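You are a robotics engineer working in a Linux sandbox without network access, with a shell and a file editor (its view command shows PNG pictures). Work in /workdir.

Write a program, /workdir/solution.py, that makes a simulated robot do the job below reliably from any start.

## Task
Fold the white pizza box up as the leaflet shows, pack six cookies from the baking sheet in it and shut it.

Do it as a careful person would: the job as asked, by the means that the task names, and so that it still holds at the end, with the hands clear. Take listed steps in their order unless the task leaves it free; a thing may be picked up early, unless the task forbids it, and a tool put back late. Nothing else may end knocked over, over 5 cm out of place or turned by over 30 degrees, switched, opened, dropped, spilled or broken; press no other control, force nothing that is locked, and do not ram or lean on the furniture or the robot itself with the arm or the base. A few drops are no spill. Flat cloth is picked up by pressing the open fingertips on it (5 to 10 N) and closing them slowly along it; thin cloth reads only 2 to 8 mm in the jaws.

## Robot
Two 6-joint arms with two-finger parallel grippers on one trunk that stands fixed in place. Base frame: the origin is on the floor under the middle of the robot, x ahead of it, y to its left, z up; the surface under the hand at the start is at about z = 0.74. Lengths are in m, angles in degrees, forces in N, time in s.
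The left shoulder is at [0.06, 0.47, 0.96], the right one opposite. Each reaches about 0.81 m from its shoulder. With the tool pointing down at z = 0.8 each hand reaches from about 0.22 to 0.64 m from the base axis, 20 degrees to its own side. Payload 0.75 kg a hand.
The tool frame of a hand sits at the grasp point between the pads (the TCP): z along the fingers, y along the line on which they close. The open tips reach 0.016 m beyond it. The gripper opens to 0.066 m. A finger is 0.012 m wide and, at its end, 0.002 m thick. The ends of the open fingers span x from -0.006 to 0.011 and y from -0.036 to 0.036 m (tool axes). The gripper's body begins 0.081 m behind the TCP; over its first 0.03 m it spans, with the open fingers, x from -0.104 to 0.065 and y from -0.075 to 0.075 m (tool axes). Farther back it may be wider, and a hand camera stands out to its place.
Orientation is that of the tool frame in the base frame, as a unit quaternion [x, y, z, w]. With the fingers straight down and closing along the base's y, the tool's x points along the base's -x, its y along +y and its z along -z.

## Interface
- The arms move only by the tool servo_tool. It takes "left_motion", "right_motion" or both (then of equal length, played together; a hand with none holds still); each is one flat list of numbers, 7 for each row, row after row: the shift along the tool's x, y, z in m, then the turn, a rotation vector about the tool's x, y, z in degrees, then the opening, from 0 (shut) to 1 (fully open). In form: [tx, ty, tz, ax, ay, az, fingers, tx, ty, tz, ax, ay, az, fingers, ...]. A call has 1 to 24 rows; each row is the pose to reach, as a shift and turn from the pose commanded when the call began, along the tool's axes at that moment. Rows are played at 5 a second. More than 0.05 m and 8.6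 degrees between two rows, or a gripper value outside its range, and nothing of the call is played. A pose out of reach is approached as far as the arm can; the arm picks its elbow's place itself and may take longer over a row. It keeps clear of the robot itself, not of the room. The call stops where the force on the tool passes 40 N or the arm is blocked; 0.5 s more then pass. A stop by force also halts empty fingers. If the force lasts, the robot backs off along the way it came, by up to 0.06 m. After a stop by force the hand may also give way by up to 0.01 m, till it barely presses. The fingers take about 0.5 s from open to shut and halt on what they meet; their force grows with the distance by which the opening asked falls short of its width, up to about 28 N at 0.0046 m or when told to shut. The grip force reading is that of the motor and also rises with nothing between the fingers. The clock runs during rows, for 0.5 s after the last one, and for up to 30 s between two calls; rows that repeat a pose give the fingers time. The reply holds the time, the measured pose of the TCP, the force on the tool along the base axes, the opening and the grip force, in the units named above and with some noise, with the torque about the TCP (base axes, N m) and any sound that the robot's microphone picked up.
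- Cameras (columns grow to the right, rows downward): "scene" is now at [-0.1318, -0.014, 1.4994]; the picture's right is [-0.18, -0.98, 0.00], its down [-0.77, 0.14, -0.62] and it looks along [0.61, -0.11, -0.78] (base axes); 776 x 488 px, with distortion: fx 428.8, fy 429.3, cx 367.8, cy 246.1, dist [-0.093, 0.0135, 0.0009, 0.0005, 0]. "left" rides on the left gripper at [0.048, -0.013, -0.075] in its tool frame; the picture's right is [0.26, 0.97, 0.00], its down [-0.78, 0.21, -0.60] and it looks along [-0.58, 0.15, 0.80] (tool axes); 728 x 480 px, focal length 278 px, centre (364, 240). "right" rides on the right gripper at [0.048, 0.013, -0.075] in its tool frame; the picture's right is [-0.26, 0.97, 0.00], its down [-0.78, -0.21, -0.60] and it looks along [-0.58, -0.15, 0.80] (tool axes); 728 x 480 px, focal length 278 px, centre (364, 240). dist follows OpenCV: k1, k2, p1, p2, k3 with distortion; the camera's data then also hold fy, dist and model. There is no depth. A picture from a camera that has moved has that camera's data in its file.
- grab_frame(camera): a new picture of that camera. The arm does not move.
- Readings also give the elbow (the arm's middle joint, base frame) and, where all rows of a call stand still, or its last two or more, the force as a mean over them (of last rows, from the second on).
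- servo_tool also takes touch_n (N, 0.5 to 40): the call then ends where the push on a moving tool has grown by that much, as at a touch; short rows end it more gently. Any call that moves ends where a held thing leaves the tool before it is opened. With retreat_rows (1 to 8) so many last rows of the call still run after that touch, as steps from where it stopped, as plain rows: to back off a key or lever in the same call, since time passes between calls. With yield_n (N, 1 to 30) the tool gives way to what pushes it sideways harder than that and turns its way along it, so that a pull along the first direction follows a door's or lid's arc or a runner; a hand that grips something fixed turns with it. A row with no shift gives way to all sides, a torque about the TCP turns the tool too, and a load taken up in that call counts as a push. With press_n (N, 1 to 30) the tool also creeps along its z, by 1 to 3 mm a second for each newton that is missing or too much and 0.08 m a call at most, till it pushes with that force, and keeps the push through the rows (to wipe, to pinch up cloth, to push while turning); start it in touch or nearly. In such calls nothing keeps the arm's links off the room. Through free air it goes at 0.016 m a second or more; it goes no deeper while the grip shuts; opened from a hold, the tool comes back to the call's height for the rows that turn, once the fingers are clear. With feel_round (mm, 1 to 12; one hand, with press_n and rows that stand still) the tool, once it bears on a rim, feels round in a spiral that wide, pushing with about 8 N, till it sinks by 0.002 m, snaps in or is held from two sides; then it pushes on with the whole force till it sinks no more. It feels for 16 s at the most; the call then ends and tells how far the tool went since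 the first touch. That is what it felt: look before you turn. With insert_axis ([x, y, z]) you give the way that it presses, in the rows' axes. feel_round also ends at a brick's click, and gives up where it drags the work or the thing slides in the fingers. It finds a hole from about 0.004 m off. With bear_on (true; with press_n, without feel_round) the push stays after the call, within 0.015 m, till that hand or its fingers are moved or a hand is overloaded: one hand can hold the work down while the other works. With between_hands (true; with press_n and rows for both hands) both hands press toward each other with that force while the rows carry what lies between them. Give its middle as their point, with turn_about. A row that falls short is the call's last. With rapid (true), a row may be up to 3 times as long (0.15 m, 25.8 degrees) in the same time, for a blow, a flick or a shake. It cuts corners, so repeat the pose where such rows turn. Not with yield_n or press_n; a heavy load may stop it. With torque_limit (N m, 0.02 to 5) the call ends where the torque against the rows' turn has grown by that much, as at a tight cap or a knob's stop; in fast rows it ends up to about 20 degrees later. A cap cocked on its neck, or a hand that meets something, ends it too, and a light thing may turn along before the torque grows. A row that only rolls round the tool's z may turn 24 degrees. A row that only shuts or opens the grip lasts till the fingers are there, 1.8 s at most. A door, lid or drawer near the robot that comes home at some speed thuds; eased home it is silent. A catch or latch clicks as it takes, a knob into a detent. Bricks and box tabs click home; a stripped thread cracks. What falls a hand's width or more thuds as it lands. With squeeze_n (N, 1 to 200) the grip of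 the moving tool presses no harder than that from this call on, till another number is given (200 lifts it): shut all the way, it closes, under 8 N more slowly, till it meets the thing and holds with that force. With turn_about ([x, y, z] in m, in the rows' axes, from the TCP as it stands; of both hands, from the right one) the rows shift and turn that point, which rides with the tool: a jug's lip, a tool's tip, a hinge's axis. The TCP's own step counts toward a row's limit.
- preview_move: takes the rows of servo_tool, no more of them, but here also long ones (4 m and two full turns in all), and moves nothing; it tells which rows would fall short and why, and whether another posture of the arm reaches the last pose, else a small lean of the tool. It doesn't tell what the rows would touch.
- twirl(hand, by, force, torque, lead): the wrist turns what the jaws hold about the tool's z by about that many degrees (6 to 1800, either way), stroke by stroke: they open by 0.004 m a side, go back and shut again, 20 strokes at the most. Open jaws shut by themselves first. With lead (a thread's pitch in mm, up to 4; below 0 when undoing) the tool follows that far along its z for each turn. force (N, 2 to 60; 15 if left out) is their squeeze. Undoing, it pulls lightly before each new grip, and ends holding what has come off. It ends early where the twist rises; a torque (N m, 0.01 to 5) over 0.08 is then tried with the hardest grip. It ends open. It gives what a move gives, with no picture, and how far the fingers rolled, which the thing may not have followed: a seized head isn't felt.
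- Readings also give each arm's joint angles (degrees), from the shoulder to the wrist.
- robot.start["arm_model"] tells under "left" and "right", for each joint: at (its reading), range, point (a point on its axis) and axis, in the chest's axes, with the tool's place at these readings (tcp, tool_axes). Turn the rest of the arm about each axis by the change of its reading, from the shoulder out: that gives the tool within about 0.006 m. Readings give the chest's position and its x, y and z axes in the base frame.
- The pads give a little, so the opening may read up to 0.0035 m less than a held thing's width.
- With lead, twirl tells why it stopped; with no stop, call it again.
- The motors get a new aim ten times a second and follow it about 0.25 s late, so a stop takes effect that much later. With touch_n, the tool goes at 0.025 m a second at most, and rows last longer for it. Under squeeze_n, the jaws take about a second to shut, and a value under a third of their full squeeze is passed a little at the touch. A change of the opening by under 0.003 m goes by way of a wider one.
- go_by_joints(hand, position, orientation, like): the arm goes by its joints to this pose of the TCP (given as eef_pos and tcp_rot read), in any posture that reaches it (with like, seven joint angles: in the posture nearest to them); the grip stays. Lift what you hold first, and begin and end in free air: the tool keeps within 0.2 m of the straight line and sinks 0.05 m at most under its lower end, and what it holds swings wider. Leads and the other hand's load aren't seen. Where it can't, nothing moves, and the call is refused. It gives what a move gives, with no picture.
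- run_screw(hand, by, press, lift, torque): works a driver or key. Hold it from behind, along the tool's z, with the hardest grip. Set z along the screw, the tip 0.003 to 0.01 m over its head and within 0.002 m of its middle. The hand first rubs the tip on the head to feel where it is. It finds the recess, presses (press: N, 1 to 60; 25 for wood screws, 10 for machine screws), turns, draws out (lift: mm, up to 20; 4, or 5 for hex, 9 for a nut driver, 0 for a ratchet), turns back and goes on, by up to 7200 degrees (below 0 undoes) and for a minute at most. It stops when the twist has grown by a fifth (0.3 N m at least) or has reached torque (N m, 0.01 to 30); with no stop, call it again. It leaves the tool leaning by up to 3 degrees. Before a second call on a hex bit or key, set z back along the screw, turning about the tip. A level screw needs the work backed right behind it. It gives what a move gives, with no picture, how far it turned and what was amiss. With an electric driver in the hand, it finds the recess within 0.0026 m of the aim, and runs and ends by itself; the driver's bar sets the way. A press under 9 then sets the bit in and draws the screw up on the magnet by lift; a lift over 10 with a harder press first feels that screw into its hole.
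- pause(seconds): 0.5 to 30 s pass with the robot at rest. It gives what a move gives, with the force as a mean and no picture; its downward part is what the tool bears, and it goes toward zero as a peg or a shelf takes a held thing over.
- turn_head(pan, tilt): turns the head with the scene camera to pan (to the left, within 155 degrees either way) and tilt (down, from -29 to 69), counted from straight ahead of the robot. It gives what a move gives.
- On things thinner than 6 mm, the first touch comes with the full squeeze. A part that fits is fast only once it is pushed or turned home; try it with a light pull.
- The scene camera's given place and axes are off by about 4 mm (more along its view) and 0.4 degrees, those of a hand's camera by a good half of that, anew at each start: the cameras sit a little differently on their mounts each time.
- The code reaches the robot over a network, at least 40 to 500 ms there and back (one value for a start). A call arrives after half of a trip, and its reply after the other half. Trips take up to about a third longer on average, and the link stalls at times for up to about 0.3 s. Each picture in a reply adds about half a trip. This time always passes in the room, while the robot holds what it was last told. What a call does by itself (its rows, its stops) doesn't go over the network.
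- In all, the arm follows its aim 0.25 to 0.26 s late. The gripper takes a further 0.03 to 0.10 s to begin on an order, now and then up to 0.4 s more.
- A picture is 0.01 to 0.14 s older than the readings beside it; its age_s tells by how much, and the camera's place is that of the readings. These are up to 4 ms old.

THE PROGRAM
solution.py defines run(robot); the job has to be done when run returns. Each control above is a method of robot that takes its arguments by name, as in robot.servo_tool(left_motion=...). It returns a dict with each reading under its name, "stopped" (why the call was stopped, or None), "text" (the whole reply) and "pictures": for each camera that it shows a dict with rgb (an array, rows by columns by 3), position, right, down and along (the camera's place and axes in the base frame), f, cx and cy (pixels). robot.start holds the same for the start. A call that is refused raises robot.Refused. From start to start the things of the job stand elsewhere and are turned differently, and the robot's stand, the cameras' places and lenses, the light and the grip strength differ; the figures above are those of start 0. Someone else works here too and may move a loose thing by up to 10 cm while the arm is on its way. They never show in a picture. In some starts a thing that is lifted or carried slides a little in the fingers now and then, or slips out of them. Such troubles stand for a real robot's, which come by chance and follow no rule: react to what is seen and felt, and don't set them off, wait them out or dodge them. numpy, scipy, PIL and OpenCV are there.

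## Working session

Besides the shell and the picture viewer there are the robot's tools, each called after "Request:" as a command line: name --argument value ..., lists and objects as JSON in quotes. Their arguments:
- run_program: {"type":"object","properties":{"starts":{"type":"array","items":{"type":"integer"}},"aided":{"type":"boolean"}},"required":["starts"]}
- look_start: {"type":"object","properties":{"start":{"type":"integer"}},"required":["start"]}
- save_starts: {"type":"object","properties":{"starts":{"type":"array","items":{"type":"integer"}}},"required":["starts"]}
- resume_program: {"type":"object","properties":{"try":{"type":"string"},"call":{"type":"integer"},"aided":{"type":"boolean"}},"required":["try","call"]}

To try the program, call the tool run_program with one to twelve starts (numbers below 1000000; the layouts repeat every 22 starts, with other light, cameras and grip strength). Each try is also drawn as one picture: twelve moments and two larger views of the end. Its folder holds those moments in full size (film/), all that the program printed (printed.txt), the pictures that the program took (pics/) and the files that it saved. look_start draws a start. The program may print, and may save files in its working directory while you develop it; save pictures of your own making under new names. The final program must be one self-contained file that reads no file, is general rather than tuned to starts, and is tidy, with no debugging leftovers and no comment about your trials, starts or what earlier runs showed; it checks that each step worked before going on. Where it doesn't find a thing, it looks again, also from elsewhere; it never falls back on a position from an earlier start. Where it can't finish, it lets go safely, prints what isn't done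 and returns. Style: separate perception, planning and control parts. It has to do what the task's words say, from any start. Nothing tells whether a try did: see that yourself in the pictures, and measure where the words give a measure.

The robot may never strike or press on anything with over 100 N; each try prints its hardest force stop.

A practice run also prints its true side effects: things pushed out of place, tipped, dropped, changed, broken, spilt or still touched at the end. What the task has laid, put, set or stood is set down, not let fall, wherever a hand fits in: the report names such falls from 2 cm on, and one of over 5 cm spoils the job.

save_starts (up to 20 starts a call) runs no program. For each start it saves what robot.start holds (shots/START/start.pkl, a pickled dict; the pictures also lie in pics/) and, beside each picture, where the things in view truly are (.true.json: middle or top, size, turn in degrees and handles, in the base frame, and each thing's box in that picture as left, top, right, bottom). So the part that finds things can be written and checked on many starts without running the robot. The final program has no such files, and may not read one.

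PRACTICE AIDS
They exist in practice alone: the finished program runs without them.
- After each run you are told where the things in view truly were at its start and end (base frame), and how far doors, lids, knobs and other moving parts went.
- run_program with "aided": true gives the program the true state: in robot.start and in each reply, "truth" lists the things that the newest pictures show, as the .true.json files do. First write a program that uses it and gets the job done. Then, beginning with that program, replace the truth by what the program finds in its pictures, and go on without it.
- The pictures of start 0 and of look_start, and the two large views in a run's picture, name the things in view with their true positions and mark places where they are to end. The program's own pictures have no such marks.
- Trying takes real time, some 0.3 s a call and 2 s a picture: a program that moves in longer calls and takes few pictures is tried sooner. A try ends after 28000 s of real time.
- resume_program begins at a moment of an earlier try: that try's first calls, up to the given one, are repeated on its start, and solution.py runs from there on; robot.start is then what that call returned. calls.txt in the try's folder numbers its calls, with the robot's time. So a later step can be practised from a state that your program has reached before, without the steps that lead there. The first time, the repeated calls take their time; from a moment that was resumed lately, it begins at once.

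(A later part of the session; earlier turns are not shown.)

```bash
cd /workdir; ls; wc -l *.py
```

```text
__pycache__
dev.py
dev2.py
dev3.py
dry.py
lay.py
lg
lib.py
log.txt
main_dev.py
mon.py
pics
rect.py
runs
shots
skills.py
solution.py
start0
t1.py
t10.py
t2.py
t3.py
t4.py
t5.py
t6.py
t7.py
t8.py
t9.py
v
vis.py
  182 dev.py
  120 dev2.py
   83 dev3.py
   35 dry.py
   17 lay.py
  204 lib.py
   27 main_dev.py
    9 mon.py
   19 rect.py
  217 skills.py
   27 solution.py
   12 t1.py
    9 t10.py
   32 t2.py
   33 t3.py
   13 t4.py
   22 t5.py
    7 t6.py
   38 t7.py
    8 t8.py
   17 t9.py
   60 vis.py
 1191 total
```

```bash
cd /workdir; cat lib.py
```

```text
import numpy as np, json, pickle, glob, cv2, vis
from scipy.spatial.transform import Rotation as Rot
from scipy.optimize import least_squares
np.set_printoptions(precision=4,suppress=True,linewidth=200)
A=np.array;UP=A([0,0,1.]);TABLE=.74;OPEN=.066;TIP=A([.003,0,.016]);DOWN=np.diag([-1,1,-1.])
LOG=open('log.txt','a')
def log(*a): print(*a,file=LOG,flush=True)
def f1(v,n=1): return '['+' '.join(f'{x:.{n}f}' for x in v)+']'
def sin(a): return np.sin(np.radians(a))
def cos(a): return np.cos(np.radians(a))
def unit(v): return A(v,float)/np.linalg.norm(v)
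def rot(ax,d):
    if isinstance(ax,str): ax=np.eye(3)['xyz'.index(ax)]
    return cv2.Rodrigues(unit(ax)*np.radians(d))[0]
def turn(v): return cv2.Rodrigues(np.radians(A(v,float)))[0]
def rv(R): return Rot.from_matrix(R).as_rotvec(degrees=True)
def frame(z,y):
    z=unit(z);y=unit(y-z*(A(y)@z));return np.c_[np.cross(y,z),y,z]
HAND=A([(0,s*y,-z,r) for s in(1,-1) for y,z,r in((1,6,5),(4,20,9),(9,40,15),(11,65,21))]+[(0,y,-112,24) for y in(-55,-20,20,55)]+[(45,0,-98,24),(40,0,-125,25),(-45,0,-128,31),(-76,0,-128,31),(0,0,-165,40),(0,0,-216,45)])*1e-3
def gap(S,T): return(np.linalg.norm(S[:,None,:3]-T[None,:,:3],axis=2)-S[:,None,3]-T[None,:,3]).min()
class Unreachable(Exception): pass
class Link:
    def __init__(s,robot): s.robot=robot;s.r={};s.seen={};s.now={};s.n=0;s.note(robot.start)
    def note(s,r):
        s.r={**s.r,**r};s.now={}
        for t in r.get('truth',[]) or []:
            k=t['name'].replace('white pizza box','').strip();k=''.join(w[0] for w in k.split()) if 'pizza' in t['name'] else k
            s.seen[k or 'b']=s.now[k or 'b']=t
        return r
    def call(s,name,**k):
        s.n+=1;r=s.note(getattr(s.robot,name)(**k))
        if 'click' in r['text'] or 'thud' in r['text'] or 'sound' in r['text']: log('SOUND',[l for l in r['text'].split('\n') if 'click' in l or 'thud' in l or 'sound' in l])
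        return r
    def pic(s,c,name=None):
        p=s.call('grab_frame',camera=c)['pictures'][c]
        if name is None: name=f'p{s.n:03d}{c[0]}'
        cv2.imwrite(name+'.png',p['rgb'][...,::-1]);json.dump({'r':{k:v for k,v in s.r.items() if k not in('pictures','text','arm_model')},**{k:(v.tolist() if hasattr(v,'tolist') else v) for k,v in p.items() if k!='rgb'}},open(name+'.json','w'))
        return p
    def state(s):
        b=s.now.get('b');o=f"box{f1(A(b['centre'])*1e3,0)} {b['yaw']:.0f}"+(f" t{b['tilt']}" if b['tilt'] else '') if b else ''
        return o+''.join(f" {k}={t['now']:.0f}" for k,t in s.now.items() if k in PAN and abs(t['now'])>1.5)
class Kin:
    def __init__(s,start,h):
        m=start['arm_model'][h];k=[0,1,3,4,5,6]
        s.at=A(m['at'])[k];s.rng=A(m['range'])[k];s.pt=A(m['point'])[k]+start['chest position'];s.ax=A(m['axis'])[k]
        s.ax/=np.linalg.norm(s.ax,axis=1)[:,None];s.R=Rot.from_matrix(A(m['tool_axes']).T).as_matrix();s.p=A(m['tcp'])+start['chest position']+s.R@TIP
    def fk(s,q):
        R=np.eye(3);t=np.zeros(3);P=np.empty((6,3));X=np.empty((6,3));Q=Rot.from_rotvec(s.ax*np.radians(q-s.at)[:,None]).as_matrix()
        for i in range(6):
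            P[i]=R@s.pt[i]+t;X[i]=R@s.ax[i];R=R@Q[i];t=P[i]-R@s.pt[i]
        p=R@s.p+t;return p,R@s.R,np.c_[np.cross(X,p-P),X].T,P
    def ik(s,p,R,q):
        q=A(q,float)
        for _ in range(30):
            a,Q,J,_=s.fk(q);e=np.r_[p-a,Rot.from_matrix(R@Q.T).as_rotvec()]
            if np.abs(e).max()<2e-5: break
            dq=np.degrees(np.linalg.solve(J.T@J+1e-5*np.eye(6),J.T@e));q=np.clip(q+dq*min(1,25/np.abs(dq).max()),s.rng[:,0],s.rng[:,1])
        return q,np.abs(e).max()
    def solve(s,p,R,roll=None):
        w=p-R[:,2]*.216-s.pt[0];az=np.degrees(np.arctan2(w[1],w[0]));out=[]
        q=s.at.copy();w0=s.pt[4]-s.pt[0];q[0]+=(az-np.degrees(np.arctan2(w0[1],w0[0])))*s.ax[0][2]
        q[5]=0;Q=s.fk(q)[1];Q=Rot.align_vectors([R[:,2]],[Q[:,2]])[0].as_matrix()@Q;r=rv(Q.T@R)[2]
        out=[]
        for r in(r,r-360*np.sign(r))[:1+(abs(r)>130)]:
            q[5]=np.clip(r,-170,170);out.append(s.ik(p,R,q))
        return min(out,key=lambda x:x[1])
class Arm:
    GIVE=A([.9,.2,.2,.8,.37,3.])
    def __init__(a,d,h):
        a.d=d;a.h=h;a.K=Kin(d.robot.start,h);a.x=np.zeros(12);a.loc=np.zeros(6);a.obs=[];a.taps=[];a.s=np.zeros(6);a.g=min(OPEN,a.width());a.F=0;a.stops=0;a.side=0;a.rebase();a.last=a.want()
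    def width(a): return a.d.r[a.h+'_gripper_width']
    def force(a): return A(a.d.r[a.h+'_force'])
    def moment(a): return A(a.d.r[a.h+'_moment'])
    def pose(a):
        R=Rot.from_quat(a.d.r[a.h+'_tcp_rot']).as_matrix();return a.d.r[a.h+'_eef_pos']+R@TIP,R
    def read(a): return a.K.ik(*a.pose(),A(a.d.r[a.h+'_joint angles'])[[0,1,3,4,5,6]])[0]
    def off(a): return a.x[:6]+a.loc
    def true(a): return a.K.fk(a.read()+a.off())[:2]
    def want(a): return a.K.fk(a.qd+a.off())[:2]
    def rebase(a): a.qd=a.read();a.cmd=a.command(a.qd,a.s)
    def command(a,q,s,F=0,arm=0):
        p,R,J,P=a.K.fk(q);X=J[3:].T;g=np.zeros(6)
        for pt,j,m in((P[2],2,.6),(P[4],4,1),(p-R[:,2]*.116,6,1.06)): g[:j]-=m*np.cross(X[:j],pt-P[:j])[:,2]
        e=A([0,1.04,.7,3.2,2.56,0])*g-s*(A([.1,.11,.23,.14,.22,.16])+A([0,.62,.18,0,0,0])*np.abs(g))
        f=F*UP if np.isscalar(F) else F
        return a.K.fk(q-e-a.GIVE*(J.T@np.r_[f,np.cross(R[:,1]*arm,f)]))[:2]
    def plan(a,wps,step,ang):
        """wps: (p,R[,opening[,press[,lever]]])"""
        p,R=a.want();v=A([a.g,a.F,a.side]);q=a.qd;s=a.s;seq=[]
        for w in wps:
            p1,R1=A(w[0],float),w[1];v1=A([v[i] if len(w)<=i+2 or w[i+2] is None else w[i+2] for i in range(3)])
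            r=rv(R.T@R1);n=int(max(np.linalg.norm(p1-p)/step,np.linalg.norm(r)/ang))+1
            for i in range(1,n+1):
                qn,e=a.K.ik(p+(p1-p)*i/n,R@turn(r*i/n),q+a.off());qn=qn-a.off();g,F,arm=v1 if i==n else v+(v1-v)*i/n
                if e>2e-3: raise Unreachable(f'{a.h} {e:.3f} {f1(qn)} {f1(p1,3)}')
                s=np.clip(s+(qn-q)/.15,-1,1);q=qn
                if F>3: s[1]=1
                seq.append((*a.command(q,s,F,arm),g,q,s,F,arm))
            p,R,v=p1,R1,v1
        return seq
    def path(a,wps,step=.03,ang=7,hold=1,free=None,**k):
        raw=a.plan(wps,step,ang);seq=[];p,R=a.cmd
        for x in raw:
            r=rv(R.T@x[1]);n=int(max(np.linalg.norm(x[0]-p)/.046,np.linalg.norm(r)/8.3))+1
            seq+=[(p+(x[0]-p)*i/n,R@turn(r*i/n),*x[2:]) for i in range(1,n+1)];p,R=x[:2]
        g=a.g
        for i,x in enumerate(seq):
            rest=[y[2] for y in seq[i:]];final=all(abs(y-rest[-1])<.0032 for y in rest)
            want=rest[-1] if final else x[2]
            if abs(want-g)>=.0032: g=want
            seq[i]=(*x[:2],g,*x[3:])
        seq+=[seq[-1]]*hold
        while seq:
            part,seq=seq[:24],seq[24:];p0,R0=a.cmd;p0=p0-R0@TIP
            rows=[float(x) for p,R,g,*_ in part for x in(*(R0.T@(p-R@TIP-p0)),*rv(R0.T@R),min(1,max(0,g/OPEN)))]
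            r=a.d.call('servo_tool',**{a.h+'_motion':rows},**k)
            a.cmd=part[-1][:2];a.g,a.qd,a.s,a.F,a.side=part[-1][2:];a.last=a.want()
            if 'short' in r['text']: 
                log('SHORT',[l for l in r['text'].split('\n') if 'short' in l][0][:200]);a.cmd=a.pose();a.qd=a.read();a.F=0;return False
            if r['stopped']:
                log('STOP',r['stopped'][:150]);a.stops+='force' in r['stopped'];a.cmd=a.pose();a.qd=a.read();a.F=0;return False
        if (a.F==0 if free is None else free): a.rebase()
        return True
    def go(a,*w,fix=0,**k):
        ok=a.path([w],**k)
        for i in range(fix):
            if ok and np.linalg.norm(a.true()[0]-w[0])>.0012: ok=a.path([w],**k)
        return ok
    def above(a,p,R,z,q):
        up=A([*p[:2],max(p[2],z)]);u=unit([*(p-a.K.pt[0])[:2],0])
        for back in np.arange(0,.12,.01):
            q1,e=a.K.ik(up-u*back,R,q)
            if e<1e-4 and q1[2]>min(22,q[2]-1): break
        return up-u*back,q1
    def route(a,p,R,g=None,z=.83):
        p0,R0=a.want();up,q0=a.above(p0,R0,z,a.qd+a.off());top,q1=a.above(p,R,z,a.K.solve(p,R)[0])
        n=int(np.abs(q1-q0).max()/25)+1;wps=[(up,R0)] if up[2]>p0[2]+.002 else []
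        for u in np.arange(1,n+1)/n:
            q=q0+(q1-q0)*u;c,Q=a.K.fk(q)[:2];wps.append((a.above(c,Q,up[2]+(top[2]-up[2])*u,q)[0],Q,g))
        return wps+[(p,R,g)]
    def travel(a,p,R,g=None,z=.83,**k): return a.path(a.route(p,R,g,z),step=.04,ang=8,**k)
    def body(a,q=None,w=None):
        p,R,_,P=a.K.fk(a.qd+a.off() if q is None else q);S=HAND.copy();S[:8,1]+=np.sign(S[:8,1])*(a.g if w is None else w)/2
        u=np.linspace(0,1,6)[:,None];return np.r_[np.c_[p+S[:,:3]@R.T,S[:,3]],np.c_[P[3]+(P[2]-P[3])*u,np.full(6,.042)]]
    def rep(a,tag='',B=np.eye(3)):
        p,R=a.true();w,W=a.last
        log(a.d.n,tag,a.h[0],'e',f1(B.T@(p-w)*1e3),f1(B.T@rv(R@W.T)),'F',f1(B.T@a.force(),0),f"w {a.width()*1e3:.1f} {a.d.r[a.h+'_grip_force']:.0f}",a.d.state())
    def cam(a,q,c,x):
        t,T=a.K.fk(q)[:2];t1,T1=a.K.fk(q+x[:6])[:2];Rd=T1@T.T
        return t1+Rd@(c.p-t+T@x[6:9]*1e-3),Rd@c.R@turn(x[9:12])
    def calib(a,b):
        c=vis.Cam(a.d.pic(a.h));q=a.read();b.sync();o,B=b.o-[0,0,.0015],b.B
        c2=vis.Cam(c.c);c2.p,c2.R=a.cam(q,c,a.x)
        p,R,n,m=vis.fit_flat(c2,o,B,**({} if len(a.obs)<2 else dict(ranges=(12,8,5,3,3))))
        if n<45 or m>0.35: log('calib bad',n,m);return
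        a.obs.append((q,c.p,c.R,o+B@p,B@R));a.refit();log('calib',a.h,n,round(m,2),f1(a.x))
    def touch(a,p,R):
        a.travel(p+UP*.009,R,0)
        for dz in(0,.004,.008):
            a.go(p-UP*dz,R,0,12,0,hold=2,step=.005);z=a.true()[0][2]
            if z>p[2]-dz-.003: break
        a.taps.append((a.read(),p[2]));log('touch',a.h,dz,f'{(z-p[2])*1e3:.1f}',f1(a.force(),0));a.path([(p+UP*.004,R,0,0),(p+UP*.03,R)]);a.refit();log('calib',f1(a.x))
    def refit(a):
        class C: pass
        def res(x,obs):
            out=[]
            for q,C.p,C.R,p,R in obs:
                pc,Rc=a.cam(q,C,x);v=C.R.T@(a.K.fk(q)[0]-C.p);out+=[*(p+R@v-pc-Rc@v)*1e3,*rv(R@Rc.T)*3]
            return out+[(a.K.fk(q+x[:6])[0][2]-z)*3e3 for q,z in a.taps]
        a.x=least_squares(lambda x:np.r_[res(x,a.obs),x[:6]/4,x[6:9]/1.5,x[9:]/.2],a.x).x
PAN={'rs':('b',(96.5,0),0,48.1),'ls':('b',(-96.5,0),180,48.1),
'rfe':('rs',(120.8,-98),-90,60.8),'lfe':('ls',(-120.8,-98),-90,60.8),'rbe':('rs',(120.8,98),90,57.6),'lbe':('ls',(-120.8,98),90,57.6),
'fw':('b',(0,-101.5),-90,48.2),'wt':('fw',(0,-149.7),-90,6.9),'iw':('wt',(0,-156.6),-90,47),
'bw':('b',(0,101.5),90,48.5),'l':('bw',(0,150),90,192.5),'rlw':('l',(92,260),0,40),'llw':('l',(-92,260),180,40),'lf':('l',(0,342.5),90,40.9)}
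class Box:
    def __init__(b,d): b.d=d;b.ang={k:0. for k in PAN};b.sync()
    def sync(b):
        d=b.d;P=[];Q=[];W=[]
        for k,t in d.seen.items():
            if k in PAN and 'now' in t: b.ang[k]=t['now']
        if 'b' in d.now: P.append([0,0]);Q.append(d.now['b']['centre'][:2])
        o0,B0=getattr(b,'o',None),getattr(b,'B',None);b.o=np.zeros(3);b.B=np.eye(3)
        for k,u in d.now.items():
            if k in PAN and k not in('rlw','llw'): P.append(b.hinge(k)[0][:2]);Q.append(u['pivot'][:2])
        t=d.seen['b'];yaw=t['yaw'] if 'b' in d.now or B0 is None else rv(B0)[2]
        if not P: b.o,b.B=o0,B0;return b
        P=A(P);Q=A(Q);f=lambda x:np.r_[((P@rot('z',x[2])[:2,:2].T+x[:2]-Q)*1e3).ravel(),(x[2]-yaw)*(1 if 'b' in d.now else .1)]
        x=least_squares(f,[*t['centre'][:2],yaw]).x;b.o=A([x[0],x[1],TABLE+.0015]);b.B=rot('z',x[2]);return b
    def panel(b,k,ang=None):
        if k=='b': return b.o,b.B
        o,H=b.hinge(k,ang);par,p,a,L=PAN[k];R=H@rot('y',-{**b.ang,**(ang or {})}[k])@rot('z',-a)
        return o-R@A([*p,0])*1e-3,R
    def hinge(b,k,ang=None):
        par,p,a,L=PAN[k];o,R=b.panel(par,ang);return o+R@A([*p,0])*1e-3,R@rot('z',a)
    def W(b,x,y,z): return b.o+b.B@A([x,y,z])*1e-3
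def save(d,b,*arms):
    pickle.dump((d.seen,d.n,{k:v for k,v in b.__dict__.items() if k!='d'},[{k:v for k,v in a.__dict__.items() if k not in('d','o')} for a in arms]),open(f'state{d.n}.pkl','wb'));log('saved',d.n)
def load(robot,run,n):
    seen,n,B,As=pickle.load(open(glob.glob(f'/workdir/runs/{run}*/state{n}.pkl')[0],'rb'))
    d=Link.__new__(Link);d.robot=robot;d.seen=seen;d.n=n;d.r={};d.note(robot.start);d.call('pause',seconds=0.5);out=[]
    for C,x in[(Box,B)]+[(Arm,x) for x in As]: a=C.__new__(C);a.__dict__.update(x);a.d=d;out.append(a)
    for a in out[1:]: a.rebase();a.F=0
    out[1].o=out[2];out[2].o=out[1]
    return d,*out
```

```bash
cd /workdir; cat skills.py; cat main_dev.py
```

```text
from lib import *
def peak_for(rest): return rest/.6+14
def strain(a,poses,other=None,keep=None):
    q,e=a.K.solve(*poses[0][:2]);c=0
    for w in poses:
        q,e=a.K.ik(w[0],w[1],q)
        if e>1e-3: return 100+e*1e4
        S=a.body(q,w[2] if len(w)>2 and w[2] is not None else .05);low=S[:,2]-S[:,3];m=min((low[8:]-TABLE-.028).min(),(S[:,0]-S[:,3]-.172+(a.K.fk(q-a.off())[0]-w[0])[0])[low<.87].min(initial=1),1 if other is None else gap(S,other)-.01)
        if keep is not None: keep.append(S)
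        c=max(c,max(0,abs(q[5])-140)+max(0,q[4]-120)*5+max(0,16-q[4]+a.off()[4])*3+max(0,32-q[2])*3+abs(q[5])*.02+max(0,-m)*2e3)
    return c
def best(a,fn,options,tag='',other=True,step=.7):
    S=a.o.body() if other is True else other;out=[]
    for i,o in enumerate(options):
        if out and min(out)[0]<i*step: break
        out.append((strain(a,fn(o),S)+i*step,i,o))
    c,i,o=min(out);a.cost=c-i*step
    if c-i*step>12: log('STRAIN',tag,round(c-i*step),o)
    return o
def lean(a,p,t,R):
    u=unit([*(p-a.K.pt[0])[:2],0]);return rot(np.cross(u,UP),t)@R
def park(a):
    s=1 if a.h=='left' else -1;p=A([.27,s*.40,.95]);a.travel(p,rot('z',-s*45)@DOWN,z=.9,hold=0)
class Flap:
    N=21
    def __init__(f,a,b,k,ys=(0,.02,-.02,.04,-.04,.06,-.06),cap=42):
        f.a=a;f.b=b;f.k=k;f.L=PAN[k][3]*1e-3+.0035*(k=='iw');f.d=.016;f.z=0;f.t0=-2.6;f.gain=1;f.cap=cap;f.locate()
        def fn(o): f.y,f.s=o;return[f.P(0,.066,.03),f.P(0,.066)]+[f.P(t,.055) for t in(14,21,27,33,39)]
        f.y,f.s=best(a,fn,[(y,s) for y in ys if abs(y)<.05 or k[-1]!='w' or y*f.H[:,1]@b.B[:,1]<0 for s in(1,-1)],k);f.cost=a.cost
        q=a.K.solve(*f.P(0,.05))[0]
        for t in range(0,cap+1,2):
            q,e=a.K.ik(*f.P(t,.05),q)
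            if t>20 and not(e<1e-4 and 14<q[4]-a.off()[4]<123 and q[2]>30): break
            f.cap=t
    def locate(f):
        b=f.b;f.o,f.H=b.hinge(f.k);f.ph=b.ang[f.k]
        if f.k=='iw': f.o,f.H=b.hinge('wt');f.o=f.o+f.H[:,0]*.0035;f.ph+=b.ang['wt']
    def sync(f): f.a.d.pic(f.a.h);f.b.sync();f.locate()
    def P(f,t,w,z=0,dx=0):
        R=f.H@rot('y',-t)@frame([0,0,-1],[f.s,0,0]);return f.o+f.H@A([-f.d-dx,f.y,f.z+z+.0015+.002*max(0,sin(t))])+R[:,1]*f.s*(w/2+.001),R
    def W(f,t,w,g=None,N=None,dx=0,z=0): return(*f.P(t,w,z,dx),w if g is None else g,f.N if N is None else N,-f.s*(w/2+.002))
    def pt(f,ph,r): return f.d+r*cos(ph)+.0015*sin(ph),-.0015+r*sin(ph)-.0015*cos(ph)
    def gap(f,ph,t):
        X,Z=f.pt(ph,np.linspace(0,f.L,193));s=-X*sin(t)+Z*cos(t);u=X*cos(t)+Z*sin(t)-np.maximum(0,s-.012)*.12
        return(u[s>=0].max() if(s>=0).any() else u[-1])-.002
    def roll(f,ph,s):
        X,Z=f.pt(ph,f.L);t=np.degrees(np.arctan2(Z,X)-np.arcsin(min(1,s/np.hypot(X,Z))))
        if ph>90+t: X,Z=f.pt(ph,f.L-s);t=np.degrees(np.arctan2(Z,X))
        return t
    def share(f):
        a=f.a;R=a.true()[1];F=a.force();M=a.moment()-np.cross(R@TIP,F);return .5+f.s*(M@np.cross(R[:,1],UP))/max(F[2],5)/.068
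    def rep(f,tag): f.a.rep(tag,f.H)
    def settle(f):
        p,R=f.a.true();w=f.a.width();t=np.degrees(np.arcsin(R[2,1]*f.s));f.z=np.clip((p-R[:,1]*f.s*(w/2+.001))[2]-f.o[2]-.0015,-.003,.003)
    def track(f,ph0,t0,top):
        X,Z=f.pt(ph0,f.L);s=0 if ph0<2 else max(0,Z*cos(t0)-X*sin(t0));out=[]
        for ph in np.arange(ph0,top,.5):
            X,Z=f.pt(ph,f.L);t=np.degrees(np.arctan2(Z,X)-np.arcsin(min(1,s/np.hypot(X,Z))))
            if t>f.cap or ph-t>88: break
            out.append((max(t,t0)+1e-4*len(out),f.gap(ph,t),ph))
        return A(out).T
    def seat(f,flat):
        a=f.a;t=f.t0+(0 if flat else .3 if f.ph<8 else 1);f.z=0;f.N*=f.gain;N=f.N
        a.go(*f.P(t,OPEN,.005),OPEN,fix=1);ok=a.go(*f.W(t,OPEN,N=N*.8),hold=1);shs=[];Fs=[]
        if ok: f.settle()
        for i in range(4):
            if not ok: break
            F=a.force()[2];sh=f.share();shs.append(sh);Fs.append(F);level=not flat or .5<sh<.95
            if i and(level and N-1<F<30 or i==3): break
            if not level: t+=np.clip((sh-.75)*.7,-.4,.3);f.t0=t=np.clip(t,-3.2,-2.2)
            f.z+=.001*np.clip((F-28)/4,0,2)-.001*np.clip((N*(1 if i else .8)+1-F)/3,0,2);ok=a.go(*f.W(t,OPEN),hold=1)
        f.msg=f'{f.k} {f.ph:.0f} t{t:.1f} z{f.z*1e3:.1f} sh{f1(shs[-2:],1)} F{f1(Fs,0)} N{f.N:.0f}';return t if ok else None
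    def tilt(f): return np.degrees(np.arcsin(f.a.true()[1][2,1]*f.s))
    def stroke(f,top):
        a=f.a;ph0=f.ph;flat=ph0<3;f.N=17 if flat else 16 if ph0<7 else 15;f.d=0;X,Z=f.pt(ph0,f.L);f.d=min(.026,.063+max(0,Z-.012)*.12-X);t0=f.seat(flat)
        if t0 is None: return
        dx=.002;T,Wd,Ph=f.track(ph0,t0,24 if flat else top);end=T[-1];g=max(Wd[-1]-.014,.012);seated=f.tilt()
        if flat:
            t0-=.4
            if not a.path([f.W(t0,Wd[0],g,dx=-.001)],squeeze_n=8,hold=3): return
            up=f.tilt()-seated+.25
            if up>.25: t0-=up;a.path([f.W(t0,Wd[0],g,dx=-.001)],hold=1)
        if not a.path([f.W(t0,Wd[0],g,dx=0 if flat else dx)],squeeze_n=14 if flat else 9 if ph0<7 else 7,hold=1 if flat else 3): return
        seen=a.width();Wd=Wd+np.clip(seen-Wd[0],-.004,.004);f.msg+=f' dt{f.tilt()-seated:.1f}'
        ts=np.r_[t0+.4*np.arange(1,7),np.arange(t0+3.4,end-.5,1.2),end] if flat else np.r_[t0+1,t0+2.5,np.arange(t0+4.5,end-1,3),end]
        way=lambda ts,dx,k=0:[f.W(t,np.interp(t,T,Wd),g,(f.N+max(0,t)*(.45 if flat else .17))*(1 if not k else min(1,.2+t/20)),dx=dx) for t in ts]
        ok=a.path(way(ts,dx),hold=1 if flat else 4);f.a.d.pic(a.h);f.rep(f.msg+f' w{seen*1e3:.0f} top {Ph[-1]:.0f} w{Wd[-1]*1e3:.0f}')
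        if ok: a.path(way(np.linspace(end,t0+3,int(end/6)+2)[1:],0,1)+[f.W(t0+3,Wd[0],g,0,z=.001),f.W(t0+3,OPEN,OPEN,0,z=.001)],hold=1)
    def fold(f,dwell=20):
        a=f.a;a.travel(*f.P(0,OPEN,.02),OPEN);f.sync();bad=0
        while bad<4:
            need=50 if f.ph<48 else max(50,wring_plan(a,f.b,f.k)[0][0]-17)
            if f.ph>=need: break
            ph=f.ph;n=a.stops;f.stroke(95 if f.ph<12 else 125);f.gain*=.85 if a.stops>n else 1;p,R=a.want();a.path([(p+UP*.004,R,None,0),(p+UP*.006,R,OPEN),f.P(0,OPEN,.012)],hold=0);f.sync();bad+=f.ph<ph+2
        a.go(*f.P(0,OPEN,.05),hold=0)
        if bad>=4: raise Unreachable('not folded')
        for i in range(2):
            if f.b.ang[f.k]<74: wring(a,f.b,f.k,dwell)
def wring_plan(a,b,k,peak=136):
    h,H=b.hinge(k);L=PAN[k][3]*1e-3;r=L-.019
    def fn(o):
        e0,e1,y,s=o;ph=max(b.ang[k],e0-17);out=.6*L*(cos(ph)-cos(e0));es=np.r_[e0,e0,np.linspace(e0,e1,9)[1:]]
        zs=[L*(sin(ph)-sin(e0))]*2+[.001]+[.002]*7;E=[H@rot('y',-e) for e in es]
        return[(h+H@A([out,y,z])+E[:,0]*(r+.03*(i==0)),frame(-E[:,0],E[:,2]*s),0 if i>1 else .046) for i,(E,z) in enumerate(zip(E,zs))]
    opts=[(e0,e1,y,s) for e0 in sorted({max(b.ang[k],e) for e in(58,66,74,82,90)}) for e1 in range(peak,peak-21,-5) for y in(0,.03,-.03,.055,-.055) for s in(1,-1)]
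    opts.sort(key=lambda o:max(0,o[0]-17-b.ang[k])*.8+o[0]*.15+peak-o[1]+abs(o[2])*40);o=best(a,fn,opts,k,step=.08);return o,fn(o)[1:]
def wring(a,b,k,dwell):
    o,w=wring_plan(a,b,k);p,R,g=w[0];ph=b.ang[k]
    pinch(a,p-R[:,2]*.015,R,.015,g);ok=a.path(w[1:],step=.012,ang=6,hold=2);a.d.pic(a.h);a.rep(f'wring {k} {ph:.0f} {f1(o[:2],0)} {o[2:]}')
    if ok: a.d.call('pause',seconds=dwell);a.path([(*x[:2],0) for x,e in zip(w[::-1],np.linspace(o[1],o[0],9)) if e>.6*o[1]],hold=0)
    unpinch(a,.03,.04);a.d.pic(a.h);b.sync();a.rep('rest')
def crease(a,b,k,peak=163,dwell=4):
    h,H=b.hinge(k);L=PAN[k][3]*1e-3;ph=b.ang[k]
    def fn(o):
        y,yaw=o;R=H@rot('z',yaw)@DOWN;out=[]
        for e in np.linspace(ph,peak,13):
            E=H@rot('y',-e);out.append((h+H[:,1]*y+E[:,0]*L+UP*.0015*abs(cos(e))+H[:,0]*np.interp(e,[90,120,150],[0,.0035,.007]),R,0,np.interp(e,[85,105,130,155],[5,9,9,4])))
        return out
    o=best(a,fn,[(y,yaw) for y in(0,.03,-.03) for yaw in(0,180)],k);w=fn(o);p,R=w[0][:2]
    a.travel(p+UP*.008,R,0);a.go(p+UP*.004,R,fix=1);a.path(w[:1],hold=1);a.rep(f'crease {k} {o}');a.path(w[1:6],hold=0);a.rep('mid');ok=a.path(w[6:],hold=2);a.rep('top');a.d.call('pause',seconds=dwell)
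    a.path([(x[0]+UP*.004,R,0,0) for x in w[-2:2:-1]]+[(w[3][0]+UP*.035,R)],hold=0);a.d.pic(a.h);b.sync();a.rep('rest')
def room(b,x,closed):
    """largest y of the box centre that keeps it off the cookie sheet"""
    t=b.d.seen['baking sheet'];R=rot('z',t['yaw'])[:2,:2];sx,sy=A(t['size'][:2])/2;u=np.linspace(-1,1,30)[:,None]
    P=np.r_[u*[sx,0]+[0,sy],u*[sx,0]-[0,sy],u*[0,sy]+[sx,0],u*[0,sy]-[sx,0]]@R.T+t['centre'][:2]
    return P[np.abs(P[:,0]-x)<.115,1].min(initial=1)-(.105 if closed else .207)-.008
def pinch(a,p,R,depth=.018,g=.04,S=200):
    a.travel(p-R[:,2]*.015,R,g);a.go(p+R[:,2]*depth,R,g,fix=1);a.go(p+R[:,2]*depth,R,0,squeeze_n=S,hold=3);a.rep('pinch')
def unpinch(a,back=.035,g=.045):
    p,R=a.want();a.path([(p,R,g),(p,R,g),(p-R[:,2]*back,R,g)],hold=0)
def carry(a,b,k,o,yaw):
    def grip(o_,B_,y,s):
        h,H=b.hinge(k);D=B_@b.B.T;h=o_+D@(h-b.o);H=D@H;return h+H@A([.024*cos(b.ang[k]),y,.048]),H@frame([0,0,-1],[s,0,0])
    B1=rot('z',yaw);y,s=best(a,lambda x:[grip(b.o,b.B,*x),grip(o,B1,*x)],[(y,s) for y in(0,.03,-.03,.06,-.06) for s in(1,-1)],'carry')
    p,R=grip(b.o,b.B,y,s);pinch(a,p,R,.025,.055);p1,R1=grip(o,B1,y,s);a.go(p1+R1[:,2]*.025+UP*.001,R1,step=.012,ang=3);unpinch(a,.04,.06);a.d.pic(a.h);b.sync();a.rep('carried')
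def pin_pose(a,b,xs,y,other,tilts=range(0,41,5)):
    def fn(o):
        t,x,w=o;p=b.W(x,y,1.5);R=lean(a,p,t,b.B@rot('z',w)@DOWN);return[(p+UP*z,R,0) for z in(.06,0)]
    return fn(best(a,fn,[(t,x,w) for t in tilts for x in xs for w in(180,0,90,-90)],'pin',other,.1))[1][:2]
def pin(a,p,R,N=15):
    a.travel(p+UP*.008,R,0);a.go(p+UP*.001,R,0,N,0,hold=1);a.rep('pin')
def unpin(a):
    p,R=a.want();a.path([(p+UP*.003,R,0,0),(p+UP*.08,R)],hold=0)
def ear_way(b,k,s,peak=165,side=86):
    h,H=b.hinge(k,{PAN[k][0]:side});up=H[:,1]*np.sign(H[2,1]);out=[]
    for e in np.linspace(b.ang[k],peak,9):
        E=H@rot('y',-e);out.append((h+E[:,0]*.044+up*.009,frame(-up,E[:,2]*s),0))
    return out
def ear_cost(a,b,k): return min((strain(a,ear_way(b,k,s)),s) for s in(1,-1))
def ear(a,b,k,dwell=6):
    s=best(a,lambda s:ear_way(b,k,s),(1,-1),k);w=ear_way(b,k,s);p,R,_=w[0]
    pinch(a,p-R[:,2]*.016,R,.016,.035,12);ok=a.path(w[1:],step=.012,ang=8,hold=2);a.d.pic(a.h);a.rep(f'ear {k} {s}');a.d.call('pause',seconds=dwell)
    a.path(w[-2:3:-1],hold=0);unpinch(a,.035,.025);a.d.pic(a.h);b.sync();a.rep('ear rest')
def D(a): return A([-cos(a),sin(a)])
def chain(ph,ps,r): return(48.2*D(ph)+6.9*D(ph+min(ps*.85,90))+r*D(ph+ps)+1.5*D(ph+ps-90))*1e-3
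def fpose(b,uz,tilt,w,x,s):
    o,H=b.hinge('fw');R=H@rot('y',tilt)@frame([0,0,-1],[s,0,0]);return o+H@A([-uz[0],x,uz[1]])+R[:,1]*s*(w/2+.001),R
def raise_front(a,b,shift):
    l=a.o;d=a.d;h,H=b.hinge('rs')
    def grip(o): y,s,t=o;return[(h+H@A([0,y,.022]),H@rot('y',t)@frame([0,0,-1],[s,0,0]))]
    p,R=grip(best(a,grip,[(y,s,t) for t in(3,10) for y in(.06,.04) for s in(1,-1)],'hold'))[0]
    pinch(a,p-R[:,2]*.025,R,.025,.055);a.go(p+UP*.036,R,step=.012);d.pic('left');a.rep('lifted')
    def fn(o):
        top,t,x,s=o;out=[]
        for u,z,tt in[(125,30,t),(122,4,t),(87,4,t)]+[(87*cos(ph)+3*sin(ph),max(4,87*sin(ph)-3*cos(ph)),t) for ph in np.linspace(10,top,7)]:
            q,Q=fpose(b,A([-u,z])*1e-3,tt,-.002,x,s);out.append((q-Q[:,1]*s*.034,Q,OPEN))
        return out
    o=best(l,fn,[(top,t,x,s) for top in(96,85,75) for t in(44,) for x in(.04,.02) for s in(1,-1)],'slip');w=fn(o)
    l.travel(*w[0]);l.path(w[1:3],step=.012);d.pic('left');l.rep(f'slipped {o}')
    a.go(p+UP*.001,R,step=.012);l.path(w[3:7],step=.02);d.pic('left');l.rep('half');l.path(w[7:],step=.02,hold=3);d.pic('left');l.rep('raised')
    l.path([w[-2],w[-3],(w[-3][0]-w[-3][1][:,2]*.05,w[-3][1])],hold=0);a.go(p+UP*.001+shift,R,step=.015);unpinch(a,.04,.06);d.pic('left');b.sync();l.rep('front rest')
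def roll_front(l,b):
    ph0=b.ang['fw'];ps0=b.ang['wt']+b.ang['iw']
    def fn(o):
        t1,x,s=o;out=[];c=chain(ph0,ps0,47);out.append((*fpose(b,c+[-.014,-.016],35,.012,x,s),.012))
        for ph,ps,r,t in[(ph0,ps0,28,35),((ph0+74)/2,(ps0+55)/2,28,33),(74,55,28,30),(83,73,29,27),(89,90,30,24),(90,105,30,21),(90,120,30,18),(90,135,30,14),(90,150,30,10),(90,165,30,6),(90,180,30,0)]:
            c=chain(ph,ps,r) if ph>ph0 else chain(ph,ps,47)+[-.006,-.016];t=max(t,t1);w=.012 if ph<70 else .044 if ps<=90 else(c[0]+.0015)/cos(t)-.002;out.append((*fpose(b,c,t,w,x,s),w))
        return out
    o=best(l,fn,[(t,x,s) for t in(0,4,8,12) for x in(0,.025,-.025,.05,-.05) for s in(1,-1)],'roll');w=fn(o)
    l.travel(*w[0],z=.87)
    for i,j in((1,4),(4,6),(6,8),(8,10),(10,12)):
        l.path(w[i:j],step=.008,ang=4,hold=1,squeeze_n=200);l.d.pic(l.h);l.rep(f'roll {o}')
    l.go(*w[-1][:2],0,hold=4);l.d.pic(l.h);l.rep('shut');unpinch(l,.06,.04);l.d.pic(l.h);b.sync();l.rep('front done')
def lid_point(b,bw,l,x,r,z):
    o,R=b.panel('l',{'bw':bw,'l':l});return o+R@A([x,150+r,z])*1e-3,R
def lift_lid(a,b):
    def fn(o):
        t,s=o;return[(lid_point(b,th*.56,th*.44,92,115,27)[0],b.B@rot('x',np.interp(th,[0,45,100],[0,t*.8,t]))@frame([0,0,-1],[s,0,0]),0) for th in np.linspace(0,t+55,9)]
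    o=best(a,fn,[(t,s) for t in(45,38,30,22) for s in(1,-1)],'lift');w=fn(o);p,R,_=w[0]
    pinch(a,p+UP*.014,R,.014,.04,8);a.path(w[1:],step=.015,ang=5,hold=5);a.d.pic('scene');a.rep(f'lid lifted {o}')
    ok=a.path(w[-2:3:-1],step=.02,hold=0);unpinch(a,.05,.03);a.d.pic('scene');b.sync();a.rep('lid rest')
def sweep_lid(a,b):
    bw0,l0=b.ang['bw'],b.ang['l'];ths=np.r_[np.linspace(bw0+l0-5,150,8),160,168,174,180]
    def fn(o):
        t,yaw=o;out=[]
        for th in ths:
            bw=np.interp(th,[bw0+l0-5,160,180],[bw0-2,86,90]);p,R=lid_point(b,bw,th-bw,0,np.interp(th,[60,120],[165,140]),-1.5-np.interp(th,[90,170],[5,1])-27*np.tan(np.radians(max(0,90-t-th))))
            out.append((p,b.B@rot('x',-t)@rot('z',yaw)@DOWN,0))
        return out
    o=best(a,fn,[(t,yaw) for t in(30,22,15) for yaw in(90,-90,180,0)],'sweep');w=fn(o)
    a.travel(w[0][0]+b.B@A([0,.03,.02]),w[0][1],0,z=.98)
    for i,j in((0,5),(5,8),(8,9),(9,10),(10,11),(11,12)):
        a.path(w[i:j],step=.015,hold=2);a.d.pic('scene');a.rep(f'sweep {o} {ths[j-1]:.0f}')
    a.go(*w[-1],10,0,hold=3);a.d.pic('scene');a.rep('pressed');unpin(a);a.d.pic('scene');b.sync();a.rep('let go')
def fence(l,b):
    p=b.W(0,-110,14)
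    def fn(o): return[(p+UP*z,b.B@rot('x',o[0])@rot('z',o[1])@DOWN,.05) for z in(.06,0)]
    w=fn(best(l,fn,[(t,yaw) for t in(25,35) for yaw in(90,-90)],'fence',None));l.travel(w[0][0]-b.B[:,1]*.015,*w[0][1:]);l.go(*w[1])
def begin(robot):
    d=Link(robot);b=Box(d);a=Arm(d,'right');l=Arm(d,'left');a.o=l;l.o=a;a.calib(b)
    for x,y,yaw,t in[(20,-60,0,0),(-50,20,70,20),(40,60,-60,0),(-30,240,-100,0)]:
        a.travel(b.W(x,y,110),rot('z',yaw)@rot('x',t)@DOWN);a.calib(b)
    a.touch(b.W(0,30,1.5),DOWN);park(a);d.pic('scene')
    for x,y,yaw,t0 in[(30,-190,-90,0),(0,-120,-40,25),(50,-150,-140,10)]:
        p=b.W(x,y,120);fn=lambda t:[(p,lean(l,p,t,rot('z',yaw)@DOWN))];l.travel(*fn(best(l,fn,range(t0,50,5),other=None))[0]);l.calib(b)
    l.touch(*pin_pose(l,b,(0,30),-128,None));park(l)
    return d,b,a,l
import sys,traceback; sys.path.insert(0,'/workdir')
from skills import *
def run(robot):
    d,b,a,l=begin(robot);y0=b.o[1];y0=min(y0,-.185,room(b,.385,0));at=lambda x,y:A([x,y,b.o[2]])
    def look(y=200):
        a.travel(b.W(0,y,130),b.B@rot('z',180)@DOWN,0);d.pic('scene');b.sync()
    def tray():
        f=min((Flap(a,b,k) for k in('ls','rs')),key=lambda f:f.cost+(b.o[0]-.405)*(100 if f.k=='ls' else -100));f.fold()
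        k='rs' if f.k=='ls' else 'ls';carry(a,b,f.k,at(.43 if k=='rs' else .35,y0),180)
        Flap(a,b,k).fold();carry(a,b,'rs',at(.385 if y0<-.21 else .36,y0),180)
        if min(b.ang['ls'],b.ang['rs'])<70: raise Unreachable('sides')
        look();pin(l,*pin_pose(l,b,(0,),-150,None));ear(a,b,'lbe');ear(a,b,'rbe');unpin(l);park(l)
        for k in('lfe','rfe'): ear(a,b,k)
        carry(a,b,'rs',at(.385,y0),180);look(150);log('#front')
        raise_front(a,b,A([0,np.clip(min(-.1,room(b,.385,0)+.07)-b.o[1],0,.08),0]));look(150)
        pin(a,*pin_pose(a,b,(0,),60,None,(15,)));d.pic('left');b.sync()
        roll_front(l,b);unpin(a);park(l);look();a.rep('#tray')
    def lid():
        y=max(y0,min(-.1,room(b,.385,b.ang['iw']>70)))
        for k,x in(('llw',.37),('rlw',.44),('lf',.39)):
            carry(a,b,'rs',at(x,y),180);Flap(a,b,k).fold(10);crease(a,b,k,163 if k!='lf' else 168,3 if k!='lf' else 12)
        carry(a,b,'rs',at(.385,y),180);look(260)
        pin(l,*pin_pose(l,b,(0,30,55),-50,None,(15,20,25,30,35)));lift_lid(a,b);unpin(l);fence(l,b);sweep_lid(a,b);park(a);park(l);d.pic('scene');a.rep('end')
    try:
        tray()
        if b.ang['iw']>70: lid()
    except Unreachable: log(traceback.format_exc()[-500:])
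```

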